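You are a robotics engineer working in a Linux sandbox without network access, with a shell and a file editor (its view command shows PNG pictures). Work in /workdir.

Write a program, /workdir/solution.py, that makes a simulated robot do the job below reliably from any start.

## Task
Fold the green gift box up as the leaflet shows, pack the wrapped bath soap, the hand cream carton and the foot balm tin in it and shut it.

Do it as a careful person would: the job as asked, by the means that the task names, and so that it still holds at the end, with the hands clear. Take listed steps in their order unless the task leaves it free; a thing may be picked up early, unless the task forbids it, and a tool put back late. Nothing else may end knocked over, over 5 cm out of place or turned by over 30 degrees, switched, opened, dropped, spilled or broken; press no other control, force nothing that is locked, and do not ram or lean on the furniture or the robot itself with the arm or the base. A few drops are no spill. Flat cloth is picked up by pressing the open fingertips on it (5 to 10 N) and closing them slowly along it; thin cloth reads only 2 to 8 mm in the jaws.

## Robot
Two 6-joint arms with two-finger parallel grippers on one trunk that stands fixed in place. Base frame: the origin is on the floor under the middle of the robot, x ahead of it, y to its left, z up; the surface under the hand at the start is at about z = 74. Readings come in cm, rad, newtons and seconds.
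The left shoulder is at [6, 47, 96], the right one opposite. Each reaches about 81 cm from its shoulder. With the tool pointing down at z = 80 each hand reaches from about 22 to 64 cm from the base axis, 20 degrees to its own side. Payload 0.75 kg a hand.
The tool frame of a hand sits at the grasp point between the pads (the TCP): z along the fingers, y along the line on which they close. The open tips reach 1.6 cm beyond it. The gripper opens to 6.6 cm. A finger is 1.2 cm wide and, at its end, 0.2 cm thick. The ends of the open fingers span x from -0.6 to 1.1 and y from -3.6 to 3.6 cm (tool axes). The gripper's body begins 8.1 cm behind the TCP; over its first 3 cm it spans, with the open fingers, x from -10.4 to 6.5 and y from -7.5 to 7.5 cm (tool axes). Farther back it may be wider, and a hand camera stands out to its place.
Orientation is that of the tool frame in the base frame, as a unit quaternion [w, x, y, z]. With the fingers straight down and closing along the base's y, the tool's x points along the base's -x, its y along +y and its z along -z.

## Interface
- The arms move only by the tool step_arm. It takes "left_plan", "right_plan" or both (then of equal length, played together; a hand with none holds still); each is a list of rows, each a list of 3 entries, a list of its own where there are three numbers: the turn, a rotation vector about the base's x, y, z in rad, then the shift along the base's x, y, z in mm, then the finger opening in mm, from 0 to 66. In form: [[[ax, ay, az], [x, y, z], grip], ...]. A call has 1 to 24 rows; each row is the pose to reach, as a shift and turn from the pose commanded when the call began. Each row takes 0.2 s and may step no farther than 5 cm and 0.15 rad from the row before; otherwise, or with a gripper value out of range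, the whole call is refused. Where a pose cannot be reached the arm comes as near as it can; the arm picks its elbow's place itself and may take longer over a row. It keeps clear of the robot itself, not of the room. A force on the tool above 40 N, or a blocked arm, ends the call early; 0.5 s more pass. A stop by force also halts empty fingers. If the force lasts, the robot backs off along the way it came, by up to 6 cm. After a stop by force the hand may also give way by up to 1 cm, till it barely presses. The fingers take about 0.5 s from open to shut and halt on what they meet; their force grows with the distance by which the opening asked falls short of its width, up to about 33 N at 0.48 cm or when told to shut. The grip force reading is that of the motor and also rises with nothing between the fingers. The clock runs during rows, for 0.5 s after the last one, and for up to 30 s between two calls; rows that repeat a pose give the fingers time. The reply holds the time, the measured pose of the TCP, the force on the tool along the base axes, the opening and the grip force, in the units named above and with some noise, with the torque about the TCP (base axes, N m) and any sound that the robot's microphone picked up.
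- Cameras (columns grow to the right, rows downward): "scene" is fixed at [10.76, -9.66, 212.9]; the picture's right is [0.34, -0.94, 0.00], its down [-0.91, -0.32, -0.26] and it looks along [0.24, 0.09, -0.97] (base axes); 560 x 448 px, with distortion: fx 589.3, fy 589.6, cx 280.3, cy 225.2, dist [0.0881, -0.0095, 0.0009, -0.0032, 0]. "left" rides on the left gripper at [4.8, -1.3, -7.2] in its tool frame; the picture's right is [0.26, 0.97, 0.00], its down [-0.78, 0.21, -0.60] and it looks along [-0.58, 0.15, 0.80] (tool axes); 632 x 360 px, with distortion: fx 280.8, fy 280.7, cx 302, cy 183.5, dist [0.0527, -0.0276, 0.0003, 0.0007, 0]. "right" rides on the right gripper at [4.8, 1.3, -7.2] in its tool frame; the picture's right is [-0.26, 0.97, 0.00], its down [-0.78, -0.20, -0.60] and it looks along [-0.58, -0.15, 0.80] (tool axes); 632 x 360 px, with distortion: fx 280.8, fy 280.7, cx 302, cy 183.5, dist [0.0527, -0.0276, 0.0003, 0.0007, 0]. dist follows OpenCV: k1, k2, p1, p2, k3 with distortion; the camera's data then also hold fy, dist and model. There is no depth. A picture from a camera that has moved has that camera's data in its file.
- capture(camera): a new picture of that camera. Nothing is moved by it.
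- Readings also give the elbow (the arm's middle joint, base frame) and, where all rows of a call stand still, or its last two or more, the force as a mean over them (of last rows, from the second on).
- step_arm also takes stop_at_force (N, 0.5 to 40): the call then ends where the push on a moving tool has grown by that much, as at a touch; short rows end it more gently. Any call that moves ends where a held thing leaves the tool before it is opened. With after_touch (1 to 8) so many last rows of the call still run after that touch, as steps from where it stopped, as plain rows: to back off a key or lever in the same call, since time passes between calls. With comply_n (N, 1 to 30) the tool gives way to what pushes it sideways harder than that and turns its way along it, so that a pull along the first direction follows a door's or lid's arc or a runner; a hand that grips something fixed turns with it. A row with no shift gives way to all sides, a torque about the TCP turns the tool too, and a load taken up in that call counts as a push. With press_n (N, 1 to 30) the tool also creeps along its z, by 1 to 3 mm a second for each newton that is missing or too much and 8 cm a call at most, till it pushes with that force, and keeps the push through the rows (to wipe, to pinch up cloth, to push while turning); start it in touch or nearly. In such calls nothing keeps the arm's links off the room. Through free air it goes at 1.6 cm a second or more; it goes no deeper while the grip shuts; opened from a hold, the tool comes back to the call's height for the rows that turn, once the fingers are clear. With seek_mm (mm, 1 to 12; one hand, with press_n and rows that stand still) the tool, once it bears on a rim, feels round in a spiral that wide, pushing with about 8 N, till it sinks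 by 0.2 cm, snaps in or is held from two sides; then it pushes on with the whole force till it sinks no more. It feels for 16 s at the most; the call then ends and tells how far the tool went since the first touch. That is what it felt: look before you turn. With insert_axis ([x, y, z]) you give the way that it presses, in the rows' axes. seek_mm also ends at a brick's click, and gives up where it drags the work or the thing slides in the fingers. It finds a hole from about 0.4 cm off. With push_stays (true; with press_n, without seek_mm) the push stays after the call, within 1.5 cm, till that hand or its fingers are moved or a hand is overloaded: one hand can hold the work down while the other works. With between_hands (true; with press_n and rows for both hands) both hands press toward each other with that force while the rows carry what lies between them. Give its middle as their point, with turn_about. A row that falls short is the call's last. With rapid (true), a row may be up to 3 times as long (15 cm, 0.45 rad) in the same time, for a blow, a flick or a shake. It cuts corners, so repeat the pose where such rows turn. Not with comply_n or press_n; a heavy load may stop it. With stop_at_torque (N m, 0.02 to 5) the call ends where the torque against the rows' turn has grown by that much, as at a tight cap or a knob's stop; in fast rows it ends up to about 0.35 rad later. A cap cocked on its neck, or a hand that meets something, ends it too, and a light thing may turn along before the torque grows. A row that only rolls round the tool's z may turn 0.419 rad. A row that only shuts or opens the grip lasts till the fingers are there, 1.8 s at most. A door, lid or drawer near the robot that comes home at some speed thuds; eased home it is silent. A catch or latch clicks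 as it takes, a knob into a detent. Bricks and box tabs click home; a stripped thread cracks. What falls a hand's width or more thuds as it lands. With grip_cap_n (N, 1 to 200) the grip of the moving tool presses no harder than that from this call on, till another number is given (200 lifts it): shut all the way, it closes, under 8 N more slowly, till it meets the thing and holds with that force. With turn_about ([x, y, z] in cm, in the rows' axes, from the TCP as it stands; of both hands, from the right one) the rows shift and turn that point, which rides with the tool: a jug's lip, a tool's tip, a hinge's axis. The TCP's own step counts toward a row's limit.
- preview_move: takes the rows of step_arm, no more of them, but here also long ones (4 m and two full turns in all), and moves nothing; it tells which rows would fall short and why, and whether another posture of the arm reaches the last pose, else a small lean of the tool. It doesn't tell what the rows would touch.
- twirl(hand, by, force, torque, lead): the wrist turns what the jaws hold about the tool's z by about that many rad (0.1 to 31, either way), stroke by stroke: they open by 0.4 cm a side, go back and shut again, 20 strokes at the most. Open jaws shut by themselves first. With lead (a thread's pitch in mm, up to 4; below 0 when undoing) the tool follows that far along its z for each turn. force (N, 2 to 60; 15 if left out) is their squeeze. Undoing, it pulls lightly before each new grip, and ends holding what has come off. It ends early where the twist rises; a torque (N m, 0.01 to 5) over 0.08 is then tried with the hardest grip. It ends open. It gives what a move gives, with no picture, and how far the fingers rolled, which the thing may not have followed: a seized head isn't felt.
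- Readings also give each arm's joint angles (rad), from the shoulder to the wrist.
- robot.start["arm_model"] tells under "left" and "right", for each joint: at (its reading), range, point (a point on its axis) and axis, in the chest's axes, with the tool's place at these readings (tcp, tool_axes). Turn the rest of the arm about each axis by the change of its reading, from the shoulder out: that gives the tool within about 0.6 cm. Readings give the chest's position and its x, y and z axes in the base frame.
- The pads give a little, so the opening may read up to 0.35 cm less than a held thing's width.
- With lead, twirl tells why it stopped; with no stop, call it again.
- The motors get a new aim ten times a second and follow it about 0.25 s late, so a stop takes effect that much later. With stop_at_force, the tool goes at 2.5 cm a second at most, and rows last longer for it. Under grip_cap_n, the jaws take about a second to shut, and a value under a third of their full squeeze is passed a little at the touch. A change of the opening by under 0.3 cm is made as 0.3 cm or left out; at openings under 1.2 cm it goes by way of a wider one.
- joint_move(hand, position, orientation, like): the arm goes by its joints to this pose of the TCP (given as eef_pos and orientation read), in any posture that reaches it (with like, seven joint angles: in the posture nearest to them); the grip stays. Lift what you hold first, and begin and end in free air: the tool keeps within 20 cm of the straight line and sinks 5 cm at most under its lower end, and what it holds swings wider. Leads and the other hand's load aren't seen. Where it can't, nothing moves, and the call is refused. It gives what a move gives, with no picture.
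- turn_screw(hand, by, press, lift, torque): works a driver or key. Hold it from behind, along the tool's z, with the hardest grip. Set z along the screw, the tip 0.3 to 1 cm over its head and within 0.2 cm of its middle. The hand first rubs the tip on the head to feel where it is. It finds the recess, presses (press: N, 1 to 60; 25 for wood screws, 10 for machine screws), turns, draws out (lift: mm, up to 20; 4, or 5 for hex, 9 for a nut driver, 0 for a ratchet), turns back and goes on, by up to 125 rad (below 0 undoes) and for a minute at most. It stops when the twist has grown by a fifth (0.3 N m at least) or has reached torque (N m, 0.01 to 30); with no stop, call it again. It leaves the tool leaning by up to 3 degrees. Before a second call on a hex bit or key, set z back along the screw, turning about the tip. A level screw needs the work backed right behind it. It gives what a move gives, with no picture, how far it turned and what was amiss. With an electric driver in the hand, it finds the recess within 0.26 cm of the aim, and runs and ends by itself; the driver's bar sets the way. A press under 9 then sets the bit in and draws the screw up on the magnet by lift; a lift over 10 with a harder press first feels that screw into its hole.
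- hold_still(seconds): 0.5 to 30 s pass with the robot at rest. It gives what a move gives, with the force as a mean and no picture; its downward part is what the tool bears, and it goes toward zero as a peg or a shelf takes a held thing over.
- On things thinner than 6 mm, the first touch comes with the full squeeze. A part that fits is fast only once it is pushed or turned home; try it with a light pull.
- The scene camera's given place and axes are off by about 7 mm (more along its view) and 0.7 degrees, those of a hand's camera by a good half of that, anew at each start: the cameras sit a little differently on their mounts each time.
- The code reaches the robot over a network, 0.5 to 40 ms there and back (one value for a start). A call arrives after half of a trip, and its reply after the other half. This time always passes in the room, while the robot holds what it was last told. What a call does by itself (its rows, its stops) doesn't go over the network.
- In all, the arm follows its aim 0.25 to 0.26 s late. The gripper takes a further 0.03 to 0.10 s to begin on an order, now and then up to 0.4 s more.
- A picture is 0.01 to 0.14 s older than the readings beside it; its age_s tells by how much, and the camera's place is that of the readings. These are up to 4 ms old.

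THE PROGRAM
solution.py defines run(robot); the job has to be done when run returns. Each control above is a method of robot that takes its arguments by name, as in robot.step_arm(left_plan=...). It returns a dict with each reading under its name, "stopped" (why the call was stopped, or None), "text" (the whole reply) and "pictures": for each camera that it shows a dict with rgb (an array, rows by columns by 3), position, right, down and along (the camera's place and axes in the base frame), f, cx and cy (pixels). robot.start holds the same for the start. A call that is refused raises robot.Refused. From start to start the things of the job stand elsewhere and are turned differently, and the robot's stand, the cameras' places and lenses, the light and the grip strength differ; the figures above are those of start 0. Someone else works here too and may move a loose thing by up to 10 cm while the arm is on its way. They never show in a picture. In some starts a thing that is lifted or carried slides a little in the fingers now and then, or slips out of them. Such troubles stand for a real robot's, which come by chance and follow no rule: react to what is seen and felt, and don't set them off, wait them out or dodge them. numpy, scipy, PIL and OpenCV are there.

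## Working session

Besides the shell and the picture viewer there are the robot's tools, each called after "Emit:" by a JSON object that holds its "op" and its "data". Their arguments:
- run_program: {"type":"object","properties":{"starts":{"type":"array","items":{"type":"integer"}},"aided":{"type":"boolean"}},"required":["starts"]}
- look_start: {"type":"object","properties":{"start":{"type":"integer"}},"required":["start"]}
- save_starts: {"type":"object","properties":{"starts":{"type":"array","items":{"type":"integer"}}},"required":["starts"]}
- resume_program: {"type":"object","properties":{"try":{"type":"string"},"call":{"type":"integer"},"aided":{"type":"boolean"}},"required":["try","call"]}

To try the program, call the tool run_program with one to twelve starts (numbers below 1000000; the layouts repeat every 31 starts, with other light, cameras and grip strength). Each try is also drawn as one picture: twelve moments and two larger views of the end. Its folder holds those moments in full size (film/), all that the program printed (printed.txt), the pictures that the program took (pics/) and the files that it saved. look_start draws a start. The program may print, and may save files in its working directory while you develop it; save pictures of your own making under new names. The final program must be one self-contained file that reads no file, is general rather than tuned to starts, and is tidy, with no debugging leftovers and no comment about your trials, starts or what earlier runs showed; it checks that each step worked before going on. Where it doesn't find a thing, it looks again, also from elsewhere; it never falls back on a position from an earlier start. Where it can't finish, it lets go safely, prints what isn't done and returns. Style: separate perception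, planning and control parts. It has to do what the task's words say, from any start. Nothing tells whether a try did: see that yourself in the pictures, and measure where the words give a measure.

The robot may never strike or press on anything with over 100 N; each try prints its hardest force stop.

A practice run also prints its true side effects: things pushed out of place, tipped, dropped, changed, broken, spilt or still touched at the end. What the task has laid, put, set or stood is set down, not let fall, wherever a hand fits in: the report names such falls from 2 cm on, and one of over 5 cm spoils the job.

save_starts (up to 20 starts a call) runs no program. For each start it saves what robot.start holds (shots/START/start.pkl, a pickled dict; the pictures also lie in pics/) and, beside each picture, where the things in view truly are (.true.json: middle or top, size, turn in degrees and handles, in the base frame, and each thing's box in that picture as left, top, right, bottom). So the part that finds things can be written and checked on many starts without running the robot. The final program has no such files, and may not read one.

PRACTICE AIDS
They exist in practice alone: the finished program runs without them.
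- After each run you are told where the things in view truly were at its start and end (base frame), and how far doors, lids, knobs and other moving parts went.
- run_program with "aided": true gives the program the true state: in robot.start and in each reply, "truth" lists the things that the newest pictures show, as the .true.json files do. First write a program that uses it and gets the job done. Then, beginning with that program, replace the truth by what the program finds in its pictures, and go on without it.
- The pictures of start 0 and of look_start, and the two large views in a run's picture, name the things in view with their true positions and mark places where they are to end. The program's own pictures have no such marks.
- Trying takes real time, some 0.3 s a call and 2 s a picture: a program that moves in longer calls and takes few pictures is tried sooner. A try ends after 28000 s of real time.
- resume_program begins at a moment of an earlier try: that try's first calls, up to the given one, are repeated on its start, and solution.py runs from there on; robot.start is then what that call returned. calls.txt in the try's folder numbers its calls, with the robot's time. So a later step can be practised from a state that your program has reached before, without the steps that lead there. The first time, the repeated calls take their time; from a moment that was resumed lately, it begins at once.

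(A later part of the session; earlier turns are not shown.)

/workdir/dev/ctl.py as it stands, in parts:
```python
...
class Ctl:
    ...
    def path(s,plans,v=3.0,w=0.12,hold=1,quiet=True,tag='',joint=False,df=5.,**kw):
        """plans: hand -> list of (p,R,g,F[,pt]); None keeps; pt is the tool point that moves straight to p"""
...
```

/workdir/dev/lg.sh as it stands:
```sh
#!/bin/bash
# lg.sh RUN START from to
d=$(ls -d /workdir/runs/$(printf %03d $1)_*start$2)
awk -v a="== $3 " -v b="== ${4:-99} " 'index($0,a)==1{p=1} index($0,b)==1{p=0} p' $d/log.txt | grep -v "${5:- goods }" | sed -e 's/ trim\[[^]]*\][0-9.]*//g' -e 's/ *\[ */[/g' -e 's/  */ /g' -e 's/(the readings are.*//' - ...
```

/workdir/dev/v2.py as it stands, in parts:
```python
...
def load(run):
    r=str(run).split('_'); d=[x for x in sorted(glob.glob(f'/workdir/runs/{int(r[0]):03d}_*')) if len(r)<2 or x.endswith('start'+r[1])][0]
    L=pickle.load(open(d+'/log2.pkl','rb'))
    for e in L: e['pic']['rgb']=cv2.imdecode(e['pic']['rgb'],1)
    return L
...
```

```bash
cd /workdir; cat src/d_plan.py
```

```text
# ---------------------------------------------------------------- planning

class Way(namedtuple('Way', 'p R gap force point', defaults=(None, None, None, None, ZERO))):
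    """A waypoint: `point` (tool axes) is at p, the tool is turned to R and pushes with `force`.

    What is None stays as it was.
    """

    def tcp(self):
        return self.p - self.R @ self.point

    def shifted(self, by):
        return self._replace(p=self.p + by)


class Leg:
    """The way from one waypoint to the next: straight for its point, or straight in the joints."""

    def __init__(self, hand, start, way, by_joints):
        self.hand, self.start, self.by_joints = hand, start, by_joints
        self.origin = start.p + start.R @ way.point
        self.end = Way(*(old if new is None else new for old, new in zip(start._replace(p=self.origin), way[:4])),
                       way.point)
        self.twist = to_rotvec(self.end.R @ start.R.T)
        self.joints = [inverse(hand, w.tcp(), w.R) for w in (start, self.end)]

    def at(self, share):
        if self.by_joints:
            p, R = forward(self.hand, self.joints[0] * (1 - share) + self.joints[1] * share)
        else:
            R = from_rotvec(self.twist * share) @ self.start.R
            p = self.origin * (1 - share) + self.end.p * share - R @ self.end.point
        return Way(p, R, self.end.gap, self.start.force * (1 - share) + self.end.force * share)

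    def rows(self, speed, turn_rate, force_rate):
        ways = [self.at(share) for share in np.linspace(0, 1, 7 if self.by_joints else 2)]
        most = max(max(norm(b.p - a.p) / speed, norm(to_rotvec(b.R @ a.R.T)) / turn_rate,
                       norm(b.force - a.force) / force_rate) for a, b in zip(ways, ways[1:]))
        return max(1, int(np.ceil(most * (len(ways) - 1) - 1e-6)))


def stacked(ways):
    """The places and axes of the tool at some waypoints, and their widest opening."""
    return np.array([w.tcp() for w in ways]), np.array([w.R for w in ways]), max(w.gap for w in ways)


def placed(points, poses):
    """Points near the origin, turned and shifted by each of the poses."""
    shifts = np.pad(poses[:, None, :2], ((0, 0), (0, 0), (0, 1)))
    return points @ np.swapaxes(turn(UP, poses[:, 2]), 1, 2) + shifts


def apart(balls, others):
    """The gap between two sets of balls."""
    (a, a_radii), (b, b_radii) = balls, others
    return (norm(a[..., None, :] - b.reshape(-1, 3)) - a_radii[:, None] - np.resize(b_radii, b.size // 3)).min((-1, -2))


def clear_of(balls, cloud):
    return (cKDTree(cloud).query(balls[0])[0] - balls[1]).min(-1)


class Plan:
    """One style of doing a piece of work on the box: the hand and its key waypoints."""
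    STYLES = ()

    def __init__(self, box, *style):
        self.box, self.style, self.liking, self.trust = box, style, 0., 1.
        self.hand, self.keys = self.lay_out(*style)

    @classmethod
    def options(cls, box, *given):
        return [cls(box, *given, *style) for style in itertools.product(*cls.STYLES)]

    def again(self, box):
        return type(self)(box, *self.style)

    def balls(self):
        return arm_balls(self.hand, *stacked(self.keys))

    def spares_box(self):
        """Whether the hand's body keeps off the table and the box."""
        middles, radii = self.balls()
        body = (middles[:, 6:], radii[6:])
        return clear_of(body, self.box.cloud()).min() > 0.3 and (body[0][..., 2] - body[1]).min() > TABLE + 0.5


class Bend(Plan):
    """Bends a panel up: the inner finger pins the card by the crease, the outer one lifts the edge."""
    STYLES = (HANDS, (1, -1), (0, -3, 3))
    TILT = 48

    def lay_out(self, name, hand, sign, along):
        panel = PANELS[name]
        self.name, self.sign, self.out = name, sign, self.box.R @ panel.outward
        self.width = ((panel.outline - panel.crease) @ panel.outward).max()
        along *= 0.5 if 'wing' in name else 1
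        self.crease = self.box.to_base(panel.crease + along * np.cross(UP, panel.outward) + CARD * UP)
        self.liking = -0.1 * abs(along)
        near, far = self.crease - 0.8 * self.out, self.crease - 3.6 * self.out
        return hand, [self.way(near + 8 * UP, 0, 66), self.way(near, -2, 66),
                      self.way(near, self.TILT, 58), self.way(far, self.TILT, 12)]

    def way(self, tip, tilt, gap, force=None, opening=None):
        """The inner fingertip at `tip`, with the fingers truly `opening` apart."""
        return Way(tip, tool_axes(lean(self.out, tilt), self.sign * self.out), gap, force,
                   fingertip(-self.sign, gap if opening is None else opening))


class Ear(Plan):
    """Swings an ear round its upright hinge, held by its top edge."""
    STYLES = ((1, -1),)
    PEAK = 162

    def lay_out(self, name, sign):
        self.name, self.sign, self.corner = name, sign, np.sign(PANELS[name].crease)
        ways = [self.way(angle, 30) for angle in (0, 55, 110, self.PEAK + 5)]
        return 'right' if 'front' in name else 'left', [ways[0].shifted(6 * UP), *ways, ways[2].shifted(6 * UP)]

    def way(self, angle, gap):
        along = self.box.R @ (self.corner * (-sin(angle), cos(angle), 0))
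        across = self.box.R @ (self.corner * (cos(max(angle, 0)), sin(max(angle, 0)), 0))
        hinge = self.box.to_base(self.corner * (9.65, 8.32, 0) + 3.7 * UP)
        return Way(hinge + 3.9 * along, tool_axes(-UP, self.sign * across), gap, None, TIPS)


class Pin(Plan):
    """Holds the box down with shut fingers on a level face of it."""
    STYLES = ((30, 20), (0, -25, 25), (90, 270, 0, 180))

    def lay_out(self, hand, spot, tilt, heading, roll):
        towards = self.box.R @ turn(UP, heading) @ Y * MIRROR[hand]
        R = tool_axes(lean(towards, tilt), np.cross(UP, towards)) @ turn(UP, roll)
        self.way = Way(self.box.at(*spot) + 0.6 * abs(R[2, 0]) * UP, R, 0, None, TIPS)
        self.liking = -0.1 * spot[2] - 0.004 * abs(heading) - 0.1 * (roll % 180 == 0)
        return hand, [self.way.shifted(9 * UP), self.way.shifted(4 * UP), self.way]

    def spares_box(self):
        cloud = self.box.cloud()
        standing = np.vstack([cloud[cloud[:, 2] > self.way.p[2] + 1.2], ZERO])
        return super().spares_box() and clear_of(self.balls(), standing).min() > 0.4


class Front(Plan):
    """Rolls the front wall, its top and the inner wall over the ears, with the right hand."""
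    STYLES = (((3.3, 12), (5, -4)),)

    def lay_out(self, style):
        self.back, (self.aside, self.slant) = self.box.R[:, 1], style
        self.trust = 1 if self.slant > 0 else 0.15
        return 'right', [self.way(-21.5, 9, 38, 48), self.way(-20.6, 0, 20, 66), self.way(-21, 0.2, 42, 45),
                         self.way(-12, 3.6, -12, 0), self.rolling(-20, 2, 56, 20), self.rolling(-9.6, 3.6, 55, 58),
                         self.rolling(-8.9, 2.2, -12, 12)]

    def way(self, y, z, tilt, gap, push=None, opening=None):
        """The outer fingertip at y, z in the box's axes; `push` is (backward, downward)."""
        return Way(self.box.at(0, y, z), tool_axes(lean(self.back, tilt), self.back), gap,
                   None if push is None else push[0] * self.back - push[1] * UP,
                   fingertip(-1, gap if opening is None else opening))

    def rolling(self, y, z, tilt, gap, push=None):
        """Like `way`, but off the middle and, when upright, leaning away from the left hand."""
        way = self.way(y, z, tilt, gap, push).shifted(self.aside * self.box.R[:, 0])
        return way._replace(R=turn(self.back, np.interp(tilt, [5, 30], [self.slant, 0])) @ way.R)


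class Seat(Plan):
    """Presses on the wall top with the flat back of a left finger, so that the tabs go into their slots."""
    STYLES = (((-6.3, 0, 1), (-7.2, -8, 1), (-7, 40, -1)),)

    def lay_out(self, style):
        x, heading, sign = style
        towards = self.box.R @ turn(UP, heading) @ -Y
        R = tool_axes(lean(towards, 61), sign * UP)
        self.way = Way(self.box.at(x, -8.1, 5.85), R, 0, None, np.array([0.3, -0.95 * sign, -0.3]))
        return 'left', [self.way.shifted(4 * UP - 3 * towards), self.way]


class LidLift(Plan):
    """Lifts the lid by its flap with the left hand, pulling it straight so that the back wall's crease bends."""
    STYLES = ((1, -1), (-45, -30))
    TOP = 62

    def lay_out(self, sign, steepest):
        self.sign, self.steepest, self.flap = sign, steepest, max(self.box.angles['lid flap'], 60)
        self.rest = max(self.box.angles['back wall'] + 0.75 * self.box.angles['lid'], 0)
        self.liking = -0.05 * (steepest + 45)
        return 'left', [self.way(0, 30).shifted(6 * UP)] + [self.way(a, 30) for a in (0, self.TOP / 2, self.TOP)]

    def way(self, angle, gap, pull=0.):
        box = self.box.folded({'back wall': angle, 'lid': min(0.3 * angle, 8), 'lid flap': self.flap})
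        back = box.R[:, 1]
        R = tool_axes(lean(-back, max(90 - self.flap - angle, self.steepest)), self.sign * back)
        return Way(box.on('lid flap', (0, 32.3, 0)), R, gap, box.frames['lid'][0] @ (0, pull, 0.3 * pull), TIPS)


class LidPush(Plan):
    """Pushes the lid from behind with the left hand."""
    STYLES = ((1, -1),)

    def lay_out(self, sign):
        self.sign, self.back = sign, self.box.R[:, 1]
        under = self.way(9, 12, 13, 2.6, 55)
        return 'left', [under.shifted(13 * self.back + 12 * UP), under.shifted(6.5 * self.back + 3.5 * UP), under,
                        self.way(96, 15, 4.3, 0.2, 52), self.straddle(54), self.straddle(85)]

    def axes(self, tilt):
        return tool_axes(lean(-self.back, tilt), self.sign * self.back)

    def way(self, wall, lid, up, behind, tilt):
        """The shut fingers `up` cm from the lid's crease and `behind` its outside."""
        box = self.box.folded({'back wall': wall, 'lid': lid})
        return Way(box.on('lid', (0, 13.96 + up, -behind)) + 0.2 * UP, self.axes(tilt), 0, None, TIPS)

    def straddle(self, lid, forward=0., down=0.):
        """One finger on the lid and the other behind the back wall."""
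        tip = self.way(90, lid, 4.3, CARD / 2, 0).p
        tilt = np.clip(34 + (70 - lid) * 0.55, 22, 50)
        gap = min((8.85 - self.box.to_local(tip)[1]) / cos(tilt) * 10, 66)
        return Way(tip, self.axes(tilt), gap, -forward * self.back - down * UP, fingertip(-self.sign, gap))


class Tuck(Plan):
    """Steadies the front wall, then guides the lid's flap in, with the right hand's shut fingers."""
    STYLES = ((1, -1),)

    def lay_out(self, sign):
        self.back = self.box.R[:, 1]
        self.R = tool_axes(lean(self.back, 45), sign * self.back)
        return 'right', [self.way(-10, 12), self.way(-8.6, 5.7), self.way(-12, 7), self.way(-5.5, 5.7)]

    def way(self, y, z):
        return Way(self.box.at(0, y, z), self.R, 0, None, TIPS)

    def on_flap(self, lid, flap, before=0., push=0.):
        box = self.box.folded({'back wall': 89, 'lid': lid, 'lid flap': flap})
        return Way(box.on('lid flap', (0, 33, -CARD / 2 - before)), self.R, 0, push * self.back, TIPS)


class Carry(Plan):
    """Takes the box by a side that stands."""
    STYLES = (HANDS, (1, -1), (0, -4, 4), (0, -20, 20))

    def lay_out(self, name, hand, sign, along, slant):
        panel, R = PANELS[name], self.box.frames[name][0]
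        fingers = R @ (Y * sin(slant) - panel.outward * cos(slant))
        self.way = Way(self.box.on(name, panel.crease + 3.6 * panel.outward + along * Y),
                       tool_axes(fingers, sign * R[:, 2]), 30, None, TIPS)
        self.liking = -0.01 * abs(slant) - 0.03 * abs(along)
        return hand, [self.way.shifted(7 * UP), self.way]


class Drag(Plan):
    """Slides the flat blank with both fingertips on its floor."""
    STYLES = (HANDS, (1, -1), range(0, 360, 45), (0, 20, 35))

    def lay_out(self, hand, sign, heading, tilt):
        towards = self.box.R @ turn(UP, heading) @ X
        R = tool_axes(lean(towards, tilt), sign * np.cross(UP, towards))
        self.way, self.liking = Way(self.box.at(0, 0, CARD), R, 66, None, TIPS), -0.01 * tilt
        return hand, [self.way.shifted(8 * UP), self.way]


class Transfer:
    """Takes a good across its width and sets it down as `target`, on the table or in a box.

    Into a box it is lowered a little too far back and then brought forward, so that it lands on nothing.
    """

    def __init__(self, good, target, box, hand, sign, slant):
        self.good, self.target, self.box, self.hand, self.style = good, target, box, hand, (hand, sign, slant)
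        self.pick, self.place = (
            Way(g.at(0.6 * sin(slant), 0, z + 0.6 + 0.3 * abs(sin(slant))),
                tool_axes(lean(g.R[:, 0], slant), sign * g.R[:, 1]), min(10 * good.width + spare, 66), None, TIPS)
            for g, z, spare in ((good, 0, 20), (target, CARD if box else 0, 10)))
        self.entry = self.place.shifted(1.1 * box.R[:, 1] if box else ZERO)
        self.lookout = self.pick.shifted(9 * UP + 2.5 * self.pick.R[:, 0] * FLAT)._replace(gap=66)
        self.load = (good.ring(GOOD_HEIGHT / 2, 0.8) - self.pick.tcp()) @ self.pick.R

    def again(self, good, target):
        """The same style for slightly different poses."""
        def like(new, old):
            return new.moved((*new.pose[:2], old.pose[2] + wrap(new.pose[2] - old.pose[2], 180)))

        good = good.moved((*good.pose[:2], self.good.pose[2])) if good.name == 'tin' else like(good, self.good)
        return Transfer(good, like(target, self.target), self.box, *self.style)


GRID = np.stack(np.meshgrid(np.arange(26, 58, 1.5), np.arange(-16, 32, 2.)), -1).reshape(-1, 2)
HANDY, MIDDLE = np.array([[44., -28., TABLE], [35., -5., TABLE]])
PACKING = {'soap': (2.6, -2.9), 'carton': (-3.8, -0.4), 'tin': (2.1, 4.8)}
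PARKING = {hand: Way(np.array([33., -42 * MIRROR[hand], 101]), DOWN, 66) for hand in HANDS}


class Room:
    """What is known to stand on the table, and the choices that follow from it."""
    ENOUGH, PLENTY = 0.8, 2.5

    def __init__(self):
        self.table = self.leaflet = self.box = None
        self.goods, self.offsets = {}, dict.fromkeys(HANDS, np.zeros(6))

    def ease(self, hand, p, R, gap):
        """How many cm poses keep from the joints' ends, the robot's body and the leaflet."""
        q = inverse(hand, p, R) - self.offsets[hand] + SAG
        joints = 25 * np.minimum(q - JOINT_LOW, JOINT_HIGH - q).min(-1)
        stretch = (UPPER_ARM + FOREARM) * (np.cos(0.075) - np.cos((q[..., 2] - ELBOW_OFFSET) / 2))
        middles, radii = arm_balls(hand, p, R, gap)
        free = np.minimum(np.maximum(middles[..., 0] - STAND_FRONT, middles[..., 2] - STAND_TOP),
                          self.leaflet.distance(middles)) - radii
        return np.min([joints, 1.5 * stretch, free.min(-1), norm((p - SHOULDER[hand]) * FLAT) - 17], axis=0)

    def rate(self, plan, poses=None):
        """A plan's least ease; with poses, that of a plan made at the origin, at each of them."""
        p, R, gap = stacked(plan.keys)
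        tips = np.array([key.p for key in plan.keys])
        if poses is not None:
            p, R, tips = placed(p, poses), turn(UP, poses[:, 2])[:, None] @ R, placed(tips, poses)
        support = np.where(tips[..., 2] < TABLE + 1, self.table.inside(tips) + 0.5, np.inf)
        unbroken = np.abs(np.diff(inverse(plan.hand, p, R), axis=-2)).max((-1, -2)) < 3
        least = np.where(unbroken, np.minimum(self.ease(plan.hand, p, R, gap), support).min(-1), -9)
        return np.minimum(least, plan.trust * np.minimum(least, 2 * self.PLENTY))

    def best(self, plans, beside=None):
        """The easiest plan, if any will do; `beside` is a plan of the other hand to keep off."""
        def score(plan):
            room = min(self.rate(plan), self.PLENTY)
            if beside and room > 0:
                room = min(room, apart(plan.balls(), beside.balls()).min() - 2)
            return room + plan.liking if room > 0 else -np.inf

        plan = max(plans, key=score, default=None)
        return plan if plan and score(plan) > -np.inf else None

    def rate_work(self, work, poses):
        """For each pose of the box, the ease of a piece of work: a list of plans' kinds."""
        rating = np.full(len(poses), self.PLENTY)
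        for kind, *given in work:
            best = np.full(len(poses), -9.)
            for plan in kind.options(Box(), *given):
                unsure = (best < rating) & (rating > -1)
                if unsure.any():
                    best[unsure] = np.maximum(best[unsure], self.rate(plan, poses[unsure]))
            rating = np.minimum(rating, best)
        return rating

    def footing(self, poses):
        """How well the box would lie on the table, and clear of the leaflet and the stand."""
        cloud = placed(Box(angles=self.box.angles).cloud()[::2], poses)
        middle = placed(np.array([(x, y, TABLE) for x in (-6, 6) for y in (-8, 22)]), poses)
        return np.min([self.leaflet.distance(cloud).min(1), cloud[..., 0].min(1) - STAND_FRONT,
                       self.table.inside(middle).min(1)], axis=0)

    def stations(self, works, may_turn):
        """Poses of the box for the first work and as many of the next as can be, the best first."""
        yaws = np.arange(-60., 61, 10) if may_turn else self.box.pose[2:]
        poses = np.array([(*spot, yaw) for spot in GRID for yaw in yaws])
        rating = np.minimum(self.footing(poses), self.PLENTY)
        poses, rating, worth = poses[rating > 0.5], rating[rating > 0.5], np.zeros((rating > 0.5).sum())
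        good = np.ones(len(poses), bool)
        for i, work in enumerate(works):
            better = np.minimum(rating[good], self.rate_work(work, poses[good]))
            keep = better > (self.ENOUGH + 0.7 if i else min(self.ENOUGH + 0.7, better.max(initial=0) - 0.3))
            good[good] = keep
            rating[good], worth[good] = better[keep], i + 1
            if not good.any():
                break
        change = norm(poses[:, :2] - self.box.pose[:2]) + 0.2 * np.abs(poses[:, 2] - self.box.pose[2])
        score = 0.6 * worth + rating - 0.025 * change
        return [poses[i] for i in np.argsort(-score) if worth[i] and rating[i] > 0][:60]

    def haul(self, target):
        """A hold on the box and the poses, on the way to `target`, through which it can take it."""
        poses, box = np.linspace(self.box.pose, target, 13), Box(angles=self.box.angles)
        footing = self.footing(poses)
        if footing.min() < min(footing[0] - 0.3, 0.5):
            return None, poses[:1]
        sides = [side for side in ('left side', 'right side') if box.angles[side] > 70]
        plans = [plan for side in sides for plan in Carry.options(box, side)] or Drag.options(box)
        best = (0, None, 1)
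        for plan in plans:
            ease = np.minimum.accumulate(np.minimum(self.rate(plan, poses), self.PLENTY))
            count = (ease > 0.3).sum()
            score = count + ease[count - 1] + plan.liking
            if count > 3 and score > best[0] and plan.spares_box():
                best = (score, plan.again(self.box), count)
        return best[1], poses[:best[2]]

    def first_haul(self, targets):
        """The haul to the best target that one hold reaches, or else as far as one gets."""
        hauls = []
        for rank, target in enumerate(targets):
            plan, poses = self.haul(target)
            if plan and np.allclose(poses[-1], target) and (rank < 20 or not hauls):
                return plan, poses
            hauls += [(plan, poses)] if plan else []
        if not hauls:
            raise Trouble('the box cannot be brought within reach')
        return hauls[0]

    def cloud(self, without=None):
        return np.vstack([self.box.cloud()] + [good.cloud() for name, good in self.goods.items() if name != without])

    def transfer(self, good, targets, into_box=False):
        """The best way to bring a good to one of the targets, or None."""
        def turned(thing):
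            turns = range(0, 360, 15) if thing.name == 'tin' else (0, 180)
            return [thing.moved(thing.pose + (0, 0, by)) for by in turns]

        cloud, best, box = self.cloud(good.name), (-np.inf, None), self.box if into_box else None

        def room(hand, *ways):
            p, R, gap = stacked(ways)
            ease = self.ease(hand, p, R, gap).min()
            if ease < 0.7:
                return -np.inf
            middles, radii = arm_balls(hand, p[0], R[0], ways[0].gap)
            free = min(clear_of((middles, radii), cloud) + 0.6, (middles[6:, 2] - radii[6:]).min() - TABLE - 0.5)
            return min(ease, self.PLENTY) + 2 * min(free, 1) if free > 0 else -np.inf

        for hand, slant in itertools.product(HANDS, (0, 12, 24, 34, 44)):
            for sign in (1, -1):
                picks = [(room(hand, t.pick, t.lookout), t.good)
                         for t in (Transfer(g, g, box, hand, sign, slant) for g in turned(good))]
                first, held = max(picks, key=lambda pair: pair[0])
                for target in targets if first > -np.inf else ():
                    plan = Transfer(held, target, box, hand, sign, slant)
                    score = min(first, room(hand, plan.place, plan.entry, plan.entry.shifted(9 * UP))) - 0.03 * slant
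                    best = max(best, (score - 0.5 * (hand == 'left'), plan), key=lambda pair: pair[0])
        return best[1]

    def pull(self, good):
        """A hand and two waypoints for its shut fingers that slide a good by its top to a handier place."""
        cloud, top, best = self.cloud(good.name), good.at(0, 0, GOOD_HEIGHT + 0.3), (-np.inf, None)
        shifts = [9 * turn(UP, heading) @ X for heading in range(0, 360, 20)]
        shifts = [shift for shift in shifts if self.table.inside(top + shift) > 6
                  and cKDTree(cloud).query(good.cloud() + np.linspace(shift / 3, shift, 4)[:, None])[0].min() > 2]
        for shift in sorted(shifts, key=lambda shift: norm(top + shift - HANDY))[:3]:
            for hand, heading, tilt, roll in itertools.product(HANDS, range(0, 360, 30), (0, 20, 40), (0, 90, 180, 270)):
                towards = turn(UP, heading) @ X
                R = tool_axes(lean(towards, tilt), np.cross(UP, towards)) @ turn(UP, roll)
                ways = [Way(top + by, R, 0, None, TIPS) for by in (ZERO, shift, 8 * UP, shift + 8 * UP)]
                p, R, gap = stacked(ways)
                ease = min(self.ease(hand, p, R, gap).min(), clear_of(arm_balls(hand, p, R, gap), cloud).min())
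                score = min(ease, self.PLENTY) - 0.01 * tilt - 0.3 * norm(top + shift - HANDY)
                if ease > 0.3 and score > best[0]:
                    best = (score, (hand, *ways[:2]))
        if best[1] is None:
            raise Trouble(f'the {good.name} is out of reach')
        return best[1]

    def waiting_places(self, good, keep_off):
        """Poses for a good to wait in, clear of some balls; the handiest first."""
        poses = np.array(list(itertools.product(range(26, 72, 2), range(-50, 12, 2), range(0, 180, 45))), float)
        poses = poses[(self.table.inside(poses) > 5.5) & (norm(poses[:, :2] - SHOULDER['right'][:2]) < 68)]
        rings, cloud = placed(Good(good.name, 0, 0, 0).cloud()[::2], poses), self.cloud(good.name)
        middles = np.vstack([cloud] + [middles.reshape(-1, 3) for middles, _ in keep_off])
        radii = np.concatenate([np.ones(len(cloud))] + [np.resize(r, m.size // 3) for m, r in keep_off])
        distances, nearest = cKDTree(middles).query(rings, 8)
        free = np.min([(distances - radii[nearest]).min((1, 2)) - 4, self.table.inside(rings).min(1) - 3,
                       self.leaflet.distance(rings).min(1) - 8], axis=0)
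        score = np.minimum(free, 1) - 0.03 * norm(poses[:, :2] - (42, -38))
        best = [np.flatnonzero(poses[:, 2] == yaw) for yaw in range(0, 180, 45)]
        best = [i for among in best for i in among[np.argsort(-score[among])[:4]] if score[i] > score.max() - 1.5]
        return [Good(good.name, *poses[i] + (0, 0, by)) for i in best for by in (0, 180)]

    def route(self, hand, start, end, other, load=None):
        """Waypoints, joined in the joints, that keep clear of all that is known, and by how much.

        `other` are the other arm's balls and `load` the points of a held good in tool axes.
        """
        cloud, gap = self.cloud(), max(start.gap, end.gap)

        def clearance(ways):
            p, R, _ = stacked(ways)
            middles, radii = arm_balls(hand, p, R, gap)
            free = [self.ease(hand, p, R, gap) + 1, clear_of((middles, radii), cloud),
                    apart((middles, radii), other) - 1.5, (middles[..., 2] - radii).min(-1) - TABLE]
            if load is not None:
                free.append(clear_of((p[:, None] + load @ np.swapaxes(R, 1, 2), GOOD_HEIGHT / 2), cloud))
            return np.min(free, axis=0)

        def raised(way, z, pulled=0.):
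            inward = (np.array([33., way.tcp()[1], 0]) - way.tcp()) * FLAT * pulled
            return Way(way.tcp() + UP * max(z - way.tcp()[2], 0) + inward, way.R, gap)

        wanted = np.minimum(clearance([start, end._replace(gap=gap)]) - 0.4, 1.5)
        best = (-np.inf, None)
        for z, pulled in ((0, 0), (86, 0), (91, 0), (97, 0), (91, 0.6), (97, 1), (104, 0.6)):
            vias = [raised(start, z, pulled), raised(end, z, pulled)] if z else []
            ways = [start, *vias, raised(end, 0)]
            samples = [Leg(hand, a, b._replace(force=ZERO), True).at(share)
                       for a, b in zip([start] + [w._replace(force=ZERO) for w in ways[1:]], ways[1:])
                       for share in np.linspace(0, 1, 12)]
            near = [norm(stacked(samples)[0] - way.tcp()) for way in (start, end)]
            needed = np.min([want + 0.15 * np.maximum(d - 2, 0) for want, d in zip(wanted, near)], axis=0)
            spare = (clearance(samples) - np.minimum(needed, 1.5)).min()
            best = max(best, (spare, vias + [end]), key=lambda pair: pair[0])
            if spare >= 0:
                break
        return best[1], best[0]


def lookouts(room, hand, target):
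    """Poses from which a hand's camera sees a point, with its joints at varied angles."""
    m, towards = MIRROR[hand], (target - SHOULDER[hand]) * FLAT
    heading, ways = np.degrees(np.arctan2(towards[1], towards[0])), []
    for yaw, roll, pitch, height in ((0, 0, 10, 30), (50, -25, 0, 25), (-50, 25, 0, 25), (-80 * m, -20 * m, -10, 23),
                                     (20 * m, 20 * m, -20, 28), (-30 * m, 0, -30, 23)):
        R = turn(UP, heading) @ turn(Y, pitch) @ turn(X, roll) @ turn(UP, yaw) @ DOWN
        sight = R @ unit([-0.33, 0, 0.94])
        ideal = target + sight * height / sight[2] - R @ MOUNTS[hand][0]
        spots = ideal + np.array(list(itertools.product(range(-24, 25, 3), range(-24, 25, 3), (0, 4))))
        ease = room.ease(hand, spots, np.broadcast_to(R, (len(spots), 3, 3)), 66)
        ways.append(Way(spots[np.argmax(10 * np.minimum(ease, 4) - norm(spots - ideal))], R, 66))
    return ways
```

```bash
cd /workdir; cat dev/v2.py; dev/lg.sh 103 341 9 13; sed -n '640,660p' runs/103_start341/calls.txt | cut -c1-200
```

```text
import sys,pickle,glob,cv2,numpy as np; sys.path.insert(0,'/workdir/dev')
from view import montage,bright
def load(run):
    r=str(run).split('_'); d=[x for x in sorted(glob.glob(f'/workdir/runs/{int(r[0]):03d}_*')) if len(r)<2 or x.endswith('start'+r[1])][0]
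    L=pickle.load(open(d+'/log2.pkl','rb'))
    for e in L: e['pic']['rgb']=cv2.imdecode(e['pic']['rgb'],1)
    return L
if __name__=='__main__':
    L=load(sys.argv[1]); sel=eval(sys.argv[2]); cols=int(sys.argv[3]) if len(sys.argv)>3 else 3; sc=float(sys.argv[4]) if len(sys.argv)>4 else 0.7
    ims=[]
    for e in L:
        if e['n'] not in sel: continue
        im=e['pic']['rgb'][:,:,::-1]
        if e['cam']!='scene': im=im[::-1,::-1]
        else: im=im[60:420]
        im=bright(im.copy()); cv2.putText(im,f"#{e['n']} {e['cam']} {e['tag']}",(4,18),0,0.6,(0,255,255),2); ims.append(im)
    montage(ims,cols,sc)
== 9 #334 fold the right lid wing[321s] fw=90 iw=92 lbe=89 lfe=90 ls=89 rbe=87 rfe=90 rs=89 wt=87
 plan Bend ('right lid wing', 'left', 1, 0) 5.0 
 #340 approach l[38.3 1.2 -8.4] e[-0.2 -0.2 0.3] rlw=4/0 w0.000
 !346['stopped in row 9 (left hand): force at 40 N 
Trying again: a move was stopped: stopped in row 9 (left hand): force at 40 N 
 #350 persist[38.4 1.2 -7.8] e[-0.2 -0.1 0.3] rlw=5/8 w0.000
 plan Bend ('right lid wing', 'left', 1, 0) 5.0 
 #354 approach l[38.3 1.2 -7.9] e[-0.3 -0.1 0.2] rlw=11/8 w0.000
 #364 bend l[37.7 1.2 -5.4] e[-0.2 -0.1 0.2] rlw=18/26 w0.000
 #375 bend l[36.9 1.3 -3.8] e[-0.2 -0.1 0.2] rlw=36/40 w0.000
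 #387 bend l[36.6 1.5 -3.8] e[-0.2 -0.1 0.4] rlw=82/84 w0.000
 #397 bend l[36.3 1.5 -3.8] e[-0.2 -0.1 0.5] rlw=91/93 w0.000
== 10 #397 fold the left lid wing[376s] fw=90 iw=92 lbe=89 lfe=90 ls=89 rbe=87 rfe=90 rlw=93 rs=89 wt=87
 move Carry ('right side', 'left', 1, 0, -20)[36.3 1.5 -3.8] ->[36.5 2. -10. ]
 #402 approach l[36.3 1.6 -3.9] e[-0.2 -0. 0.3] w0.000
 #410 move_box l[36.3 1.8 -9.8] e[-0.2 -0.1 0.3] w0.001
 plan Bend ('left lid wing', 'left', 1, 0) 3.2 
 #414 approach l[36.3 1.8 -9.8] e[-0.2 -0.1 0.4] llw=1/0 w0.000
 #425 bend l[36.4 1.7 -10.1] e[-0.2 -0.1 0.3] llw=19/25 w0.000
 #437 bend l[36.3 1.6 -10.3] e[-0.2 -0.1 0.3] llw=45/47 w0.000
 #449 bend l[36.3 1.6 -10.3] e[-0.2 -0.1 0.4] llw=82/81 w0.000
 #458 bend l[36.1 1.6 -10.4] e[-0.2 -0.1 0.2] llw=84/83 w0.000
== 11 #458 fold the lid flap[419s] fw=90 iw=92 lbe=88 lfe=90 llw=83 ls=89 rbe=87 rfe=90 rlw=93 rs=89 wt=87
 plan Bend ('lid flap', 'left', 1, 0) 5.0 
 #462 approach l[36.1 1.6 -10.4] e[-0.2 -0.1 0.2] lf=-1/0 w0.000
 #474 bend l[36.2 1.3 -9.9] e[-0.2 -0.1 0.3] lf=22/18 w0.000
 !480['stopped in row 10 (left hand): force at 40 N 
Trying again: a move was stopped: stopped in row 10 (left hand): force at 40 N 
 #484 persist[36.1 0.3 -9.6] e[-0.2 -0. 0.4] lf=29/23 w0.000
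 plan Bend ('lid flap', 'left', 1, 0) 5.0 
 #488 approach l[36.1 0.3 -9.7] e[-0.2 -0. 0.3] lf=27/23 w0.000
 #500 bend l[36. -0.2 -9.6] e[-0.2 -0.1 0.3] lf=42/42 w0.000
 #510 bend l[36. -0.1 -9.5] e[-0.2 -0.2 0.4] lf=74/74 w0.000
== 12 #510 raise the back wall and the lid[460s] fw=90 iw=92 lbe=88 lfe=90 llw=83 ls=89 lf=74 rbe=86 rfe=90 rlw=93 rs=89 wt=87
 plan LidLift (1, -30) 5.0 
 plan Pin ('right', (0, -1, 0.28), 30, 0, 180) 5.0 5.7
 #514 approach r[36. -0. -9.5] e[-0.2 -0.1 0.4] w0.000
 #523 approach l[36. -0. -9.6] e[-0.2 -0.1 0.3] bw=-2/0 l=2/-0 w0.000
 plan LidPush (1,) 5.0 
 #533 approach l[36. 0.7 -9. ] e[-0. 0.5 0.1] bw=6/24 l=23/-1 w0.001
640 1087.6 s step_arm
641 1087.7 s capture
642 1087.7 s capture
643 1087.8 s capture
644 1089.6 s step_arm
645 1090.5 s step_arm
646 1095.9 s step_arm
647 1097.0 s step_arm
648 1099.4 s step_arm
649 1100.9 s step_arm
650 1103.9 s step_arm
651 1105.4 s step_arm
652 1107.0 s step_arm
653 1107.9 s step_arm
654 1109.3 s step_arm
655 1110.3 s step_arm
656 1111.7 s step_arm
657 1114.1 s step_arm
658 1116.6 s step_arm
659 1116.6 s capture
660 1120.1 s step_arm
```

```bash
cd /workdir; python3 - <<'EOF'
import pickle,sys
sys.path.insert(0,'dev')
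for r,lo,hi in (('103_start341',620,720),('103_start347',640,690)):
    L=pickle.load(open(f'runs/{r}/log2.pkl','rb'))
    print([(e['n'],e['cam'],e['tag']) for e in L if lo<=e['n']<=hi])
EOF
```

```text
[(620, 'right', ''), (621, 'scene', ''), (623, 'scene', 'repack'), (624, 'scene', ''), (626, 'scene', 'approach'), (627, 'right', 'approach'), (634, 'scene', 'approach'), (635, 'left', 'approach'), (641, 'right', ''), (642, 'scene', 'swing_lid'), (643, 'right', 'swing_lid'), (659, 'scene', 'persist'), (661, 'scene', 'approach'), (662, 'right', 'approach'), (670, 'scene', 'approach'), (671, 'left', 'approach'), (681, 'scene', 'persist'), (683, 'scene', 'approach'), (684, 'right', 'approach'), (692, 'scene', 'approach'), (693, 'left', 'approach'), (698, 'right', ''), (705, 'scene', 'persist'), (707, 'scene', 'approach'), (708, 'right', 'approach'), (715, 'scene', 'approach'), (716, 'left', 'approach')]
[(642, 'scene', 'put'), (643, 'right', 'put'), (656, 'right', ''), (657, 'scene', ''), (660, 'right', ''), (663, 'right', ''), (671, 'scene', 'put'), (672, 'right', 'put'), (685, 'right', ''), (686, 'scene', ''), (688, 'right', '')]
```

```bash
cd /workdir; python3 dev/v2.py 103_341 "[627,635,641,642,643,659,662,671,698]" 3 0.75; cp tmp/v.png tmp/v1.png; python3 dev/v2.py 103_347 "[643,656,657,660,663,685,686,688]" 3 0.75
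```

```text
(no output)
```

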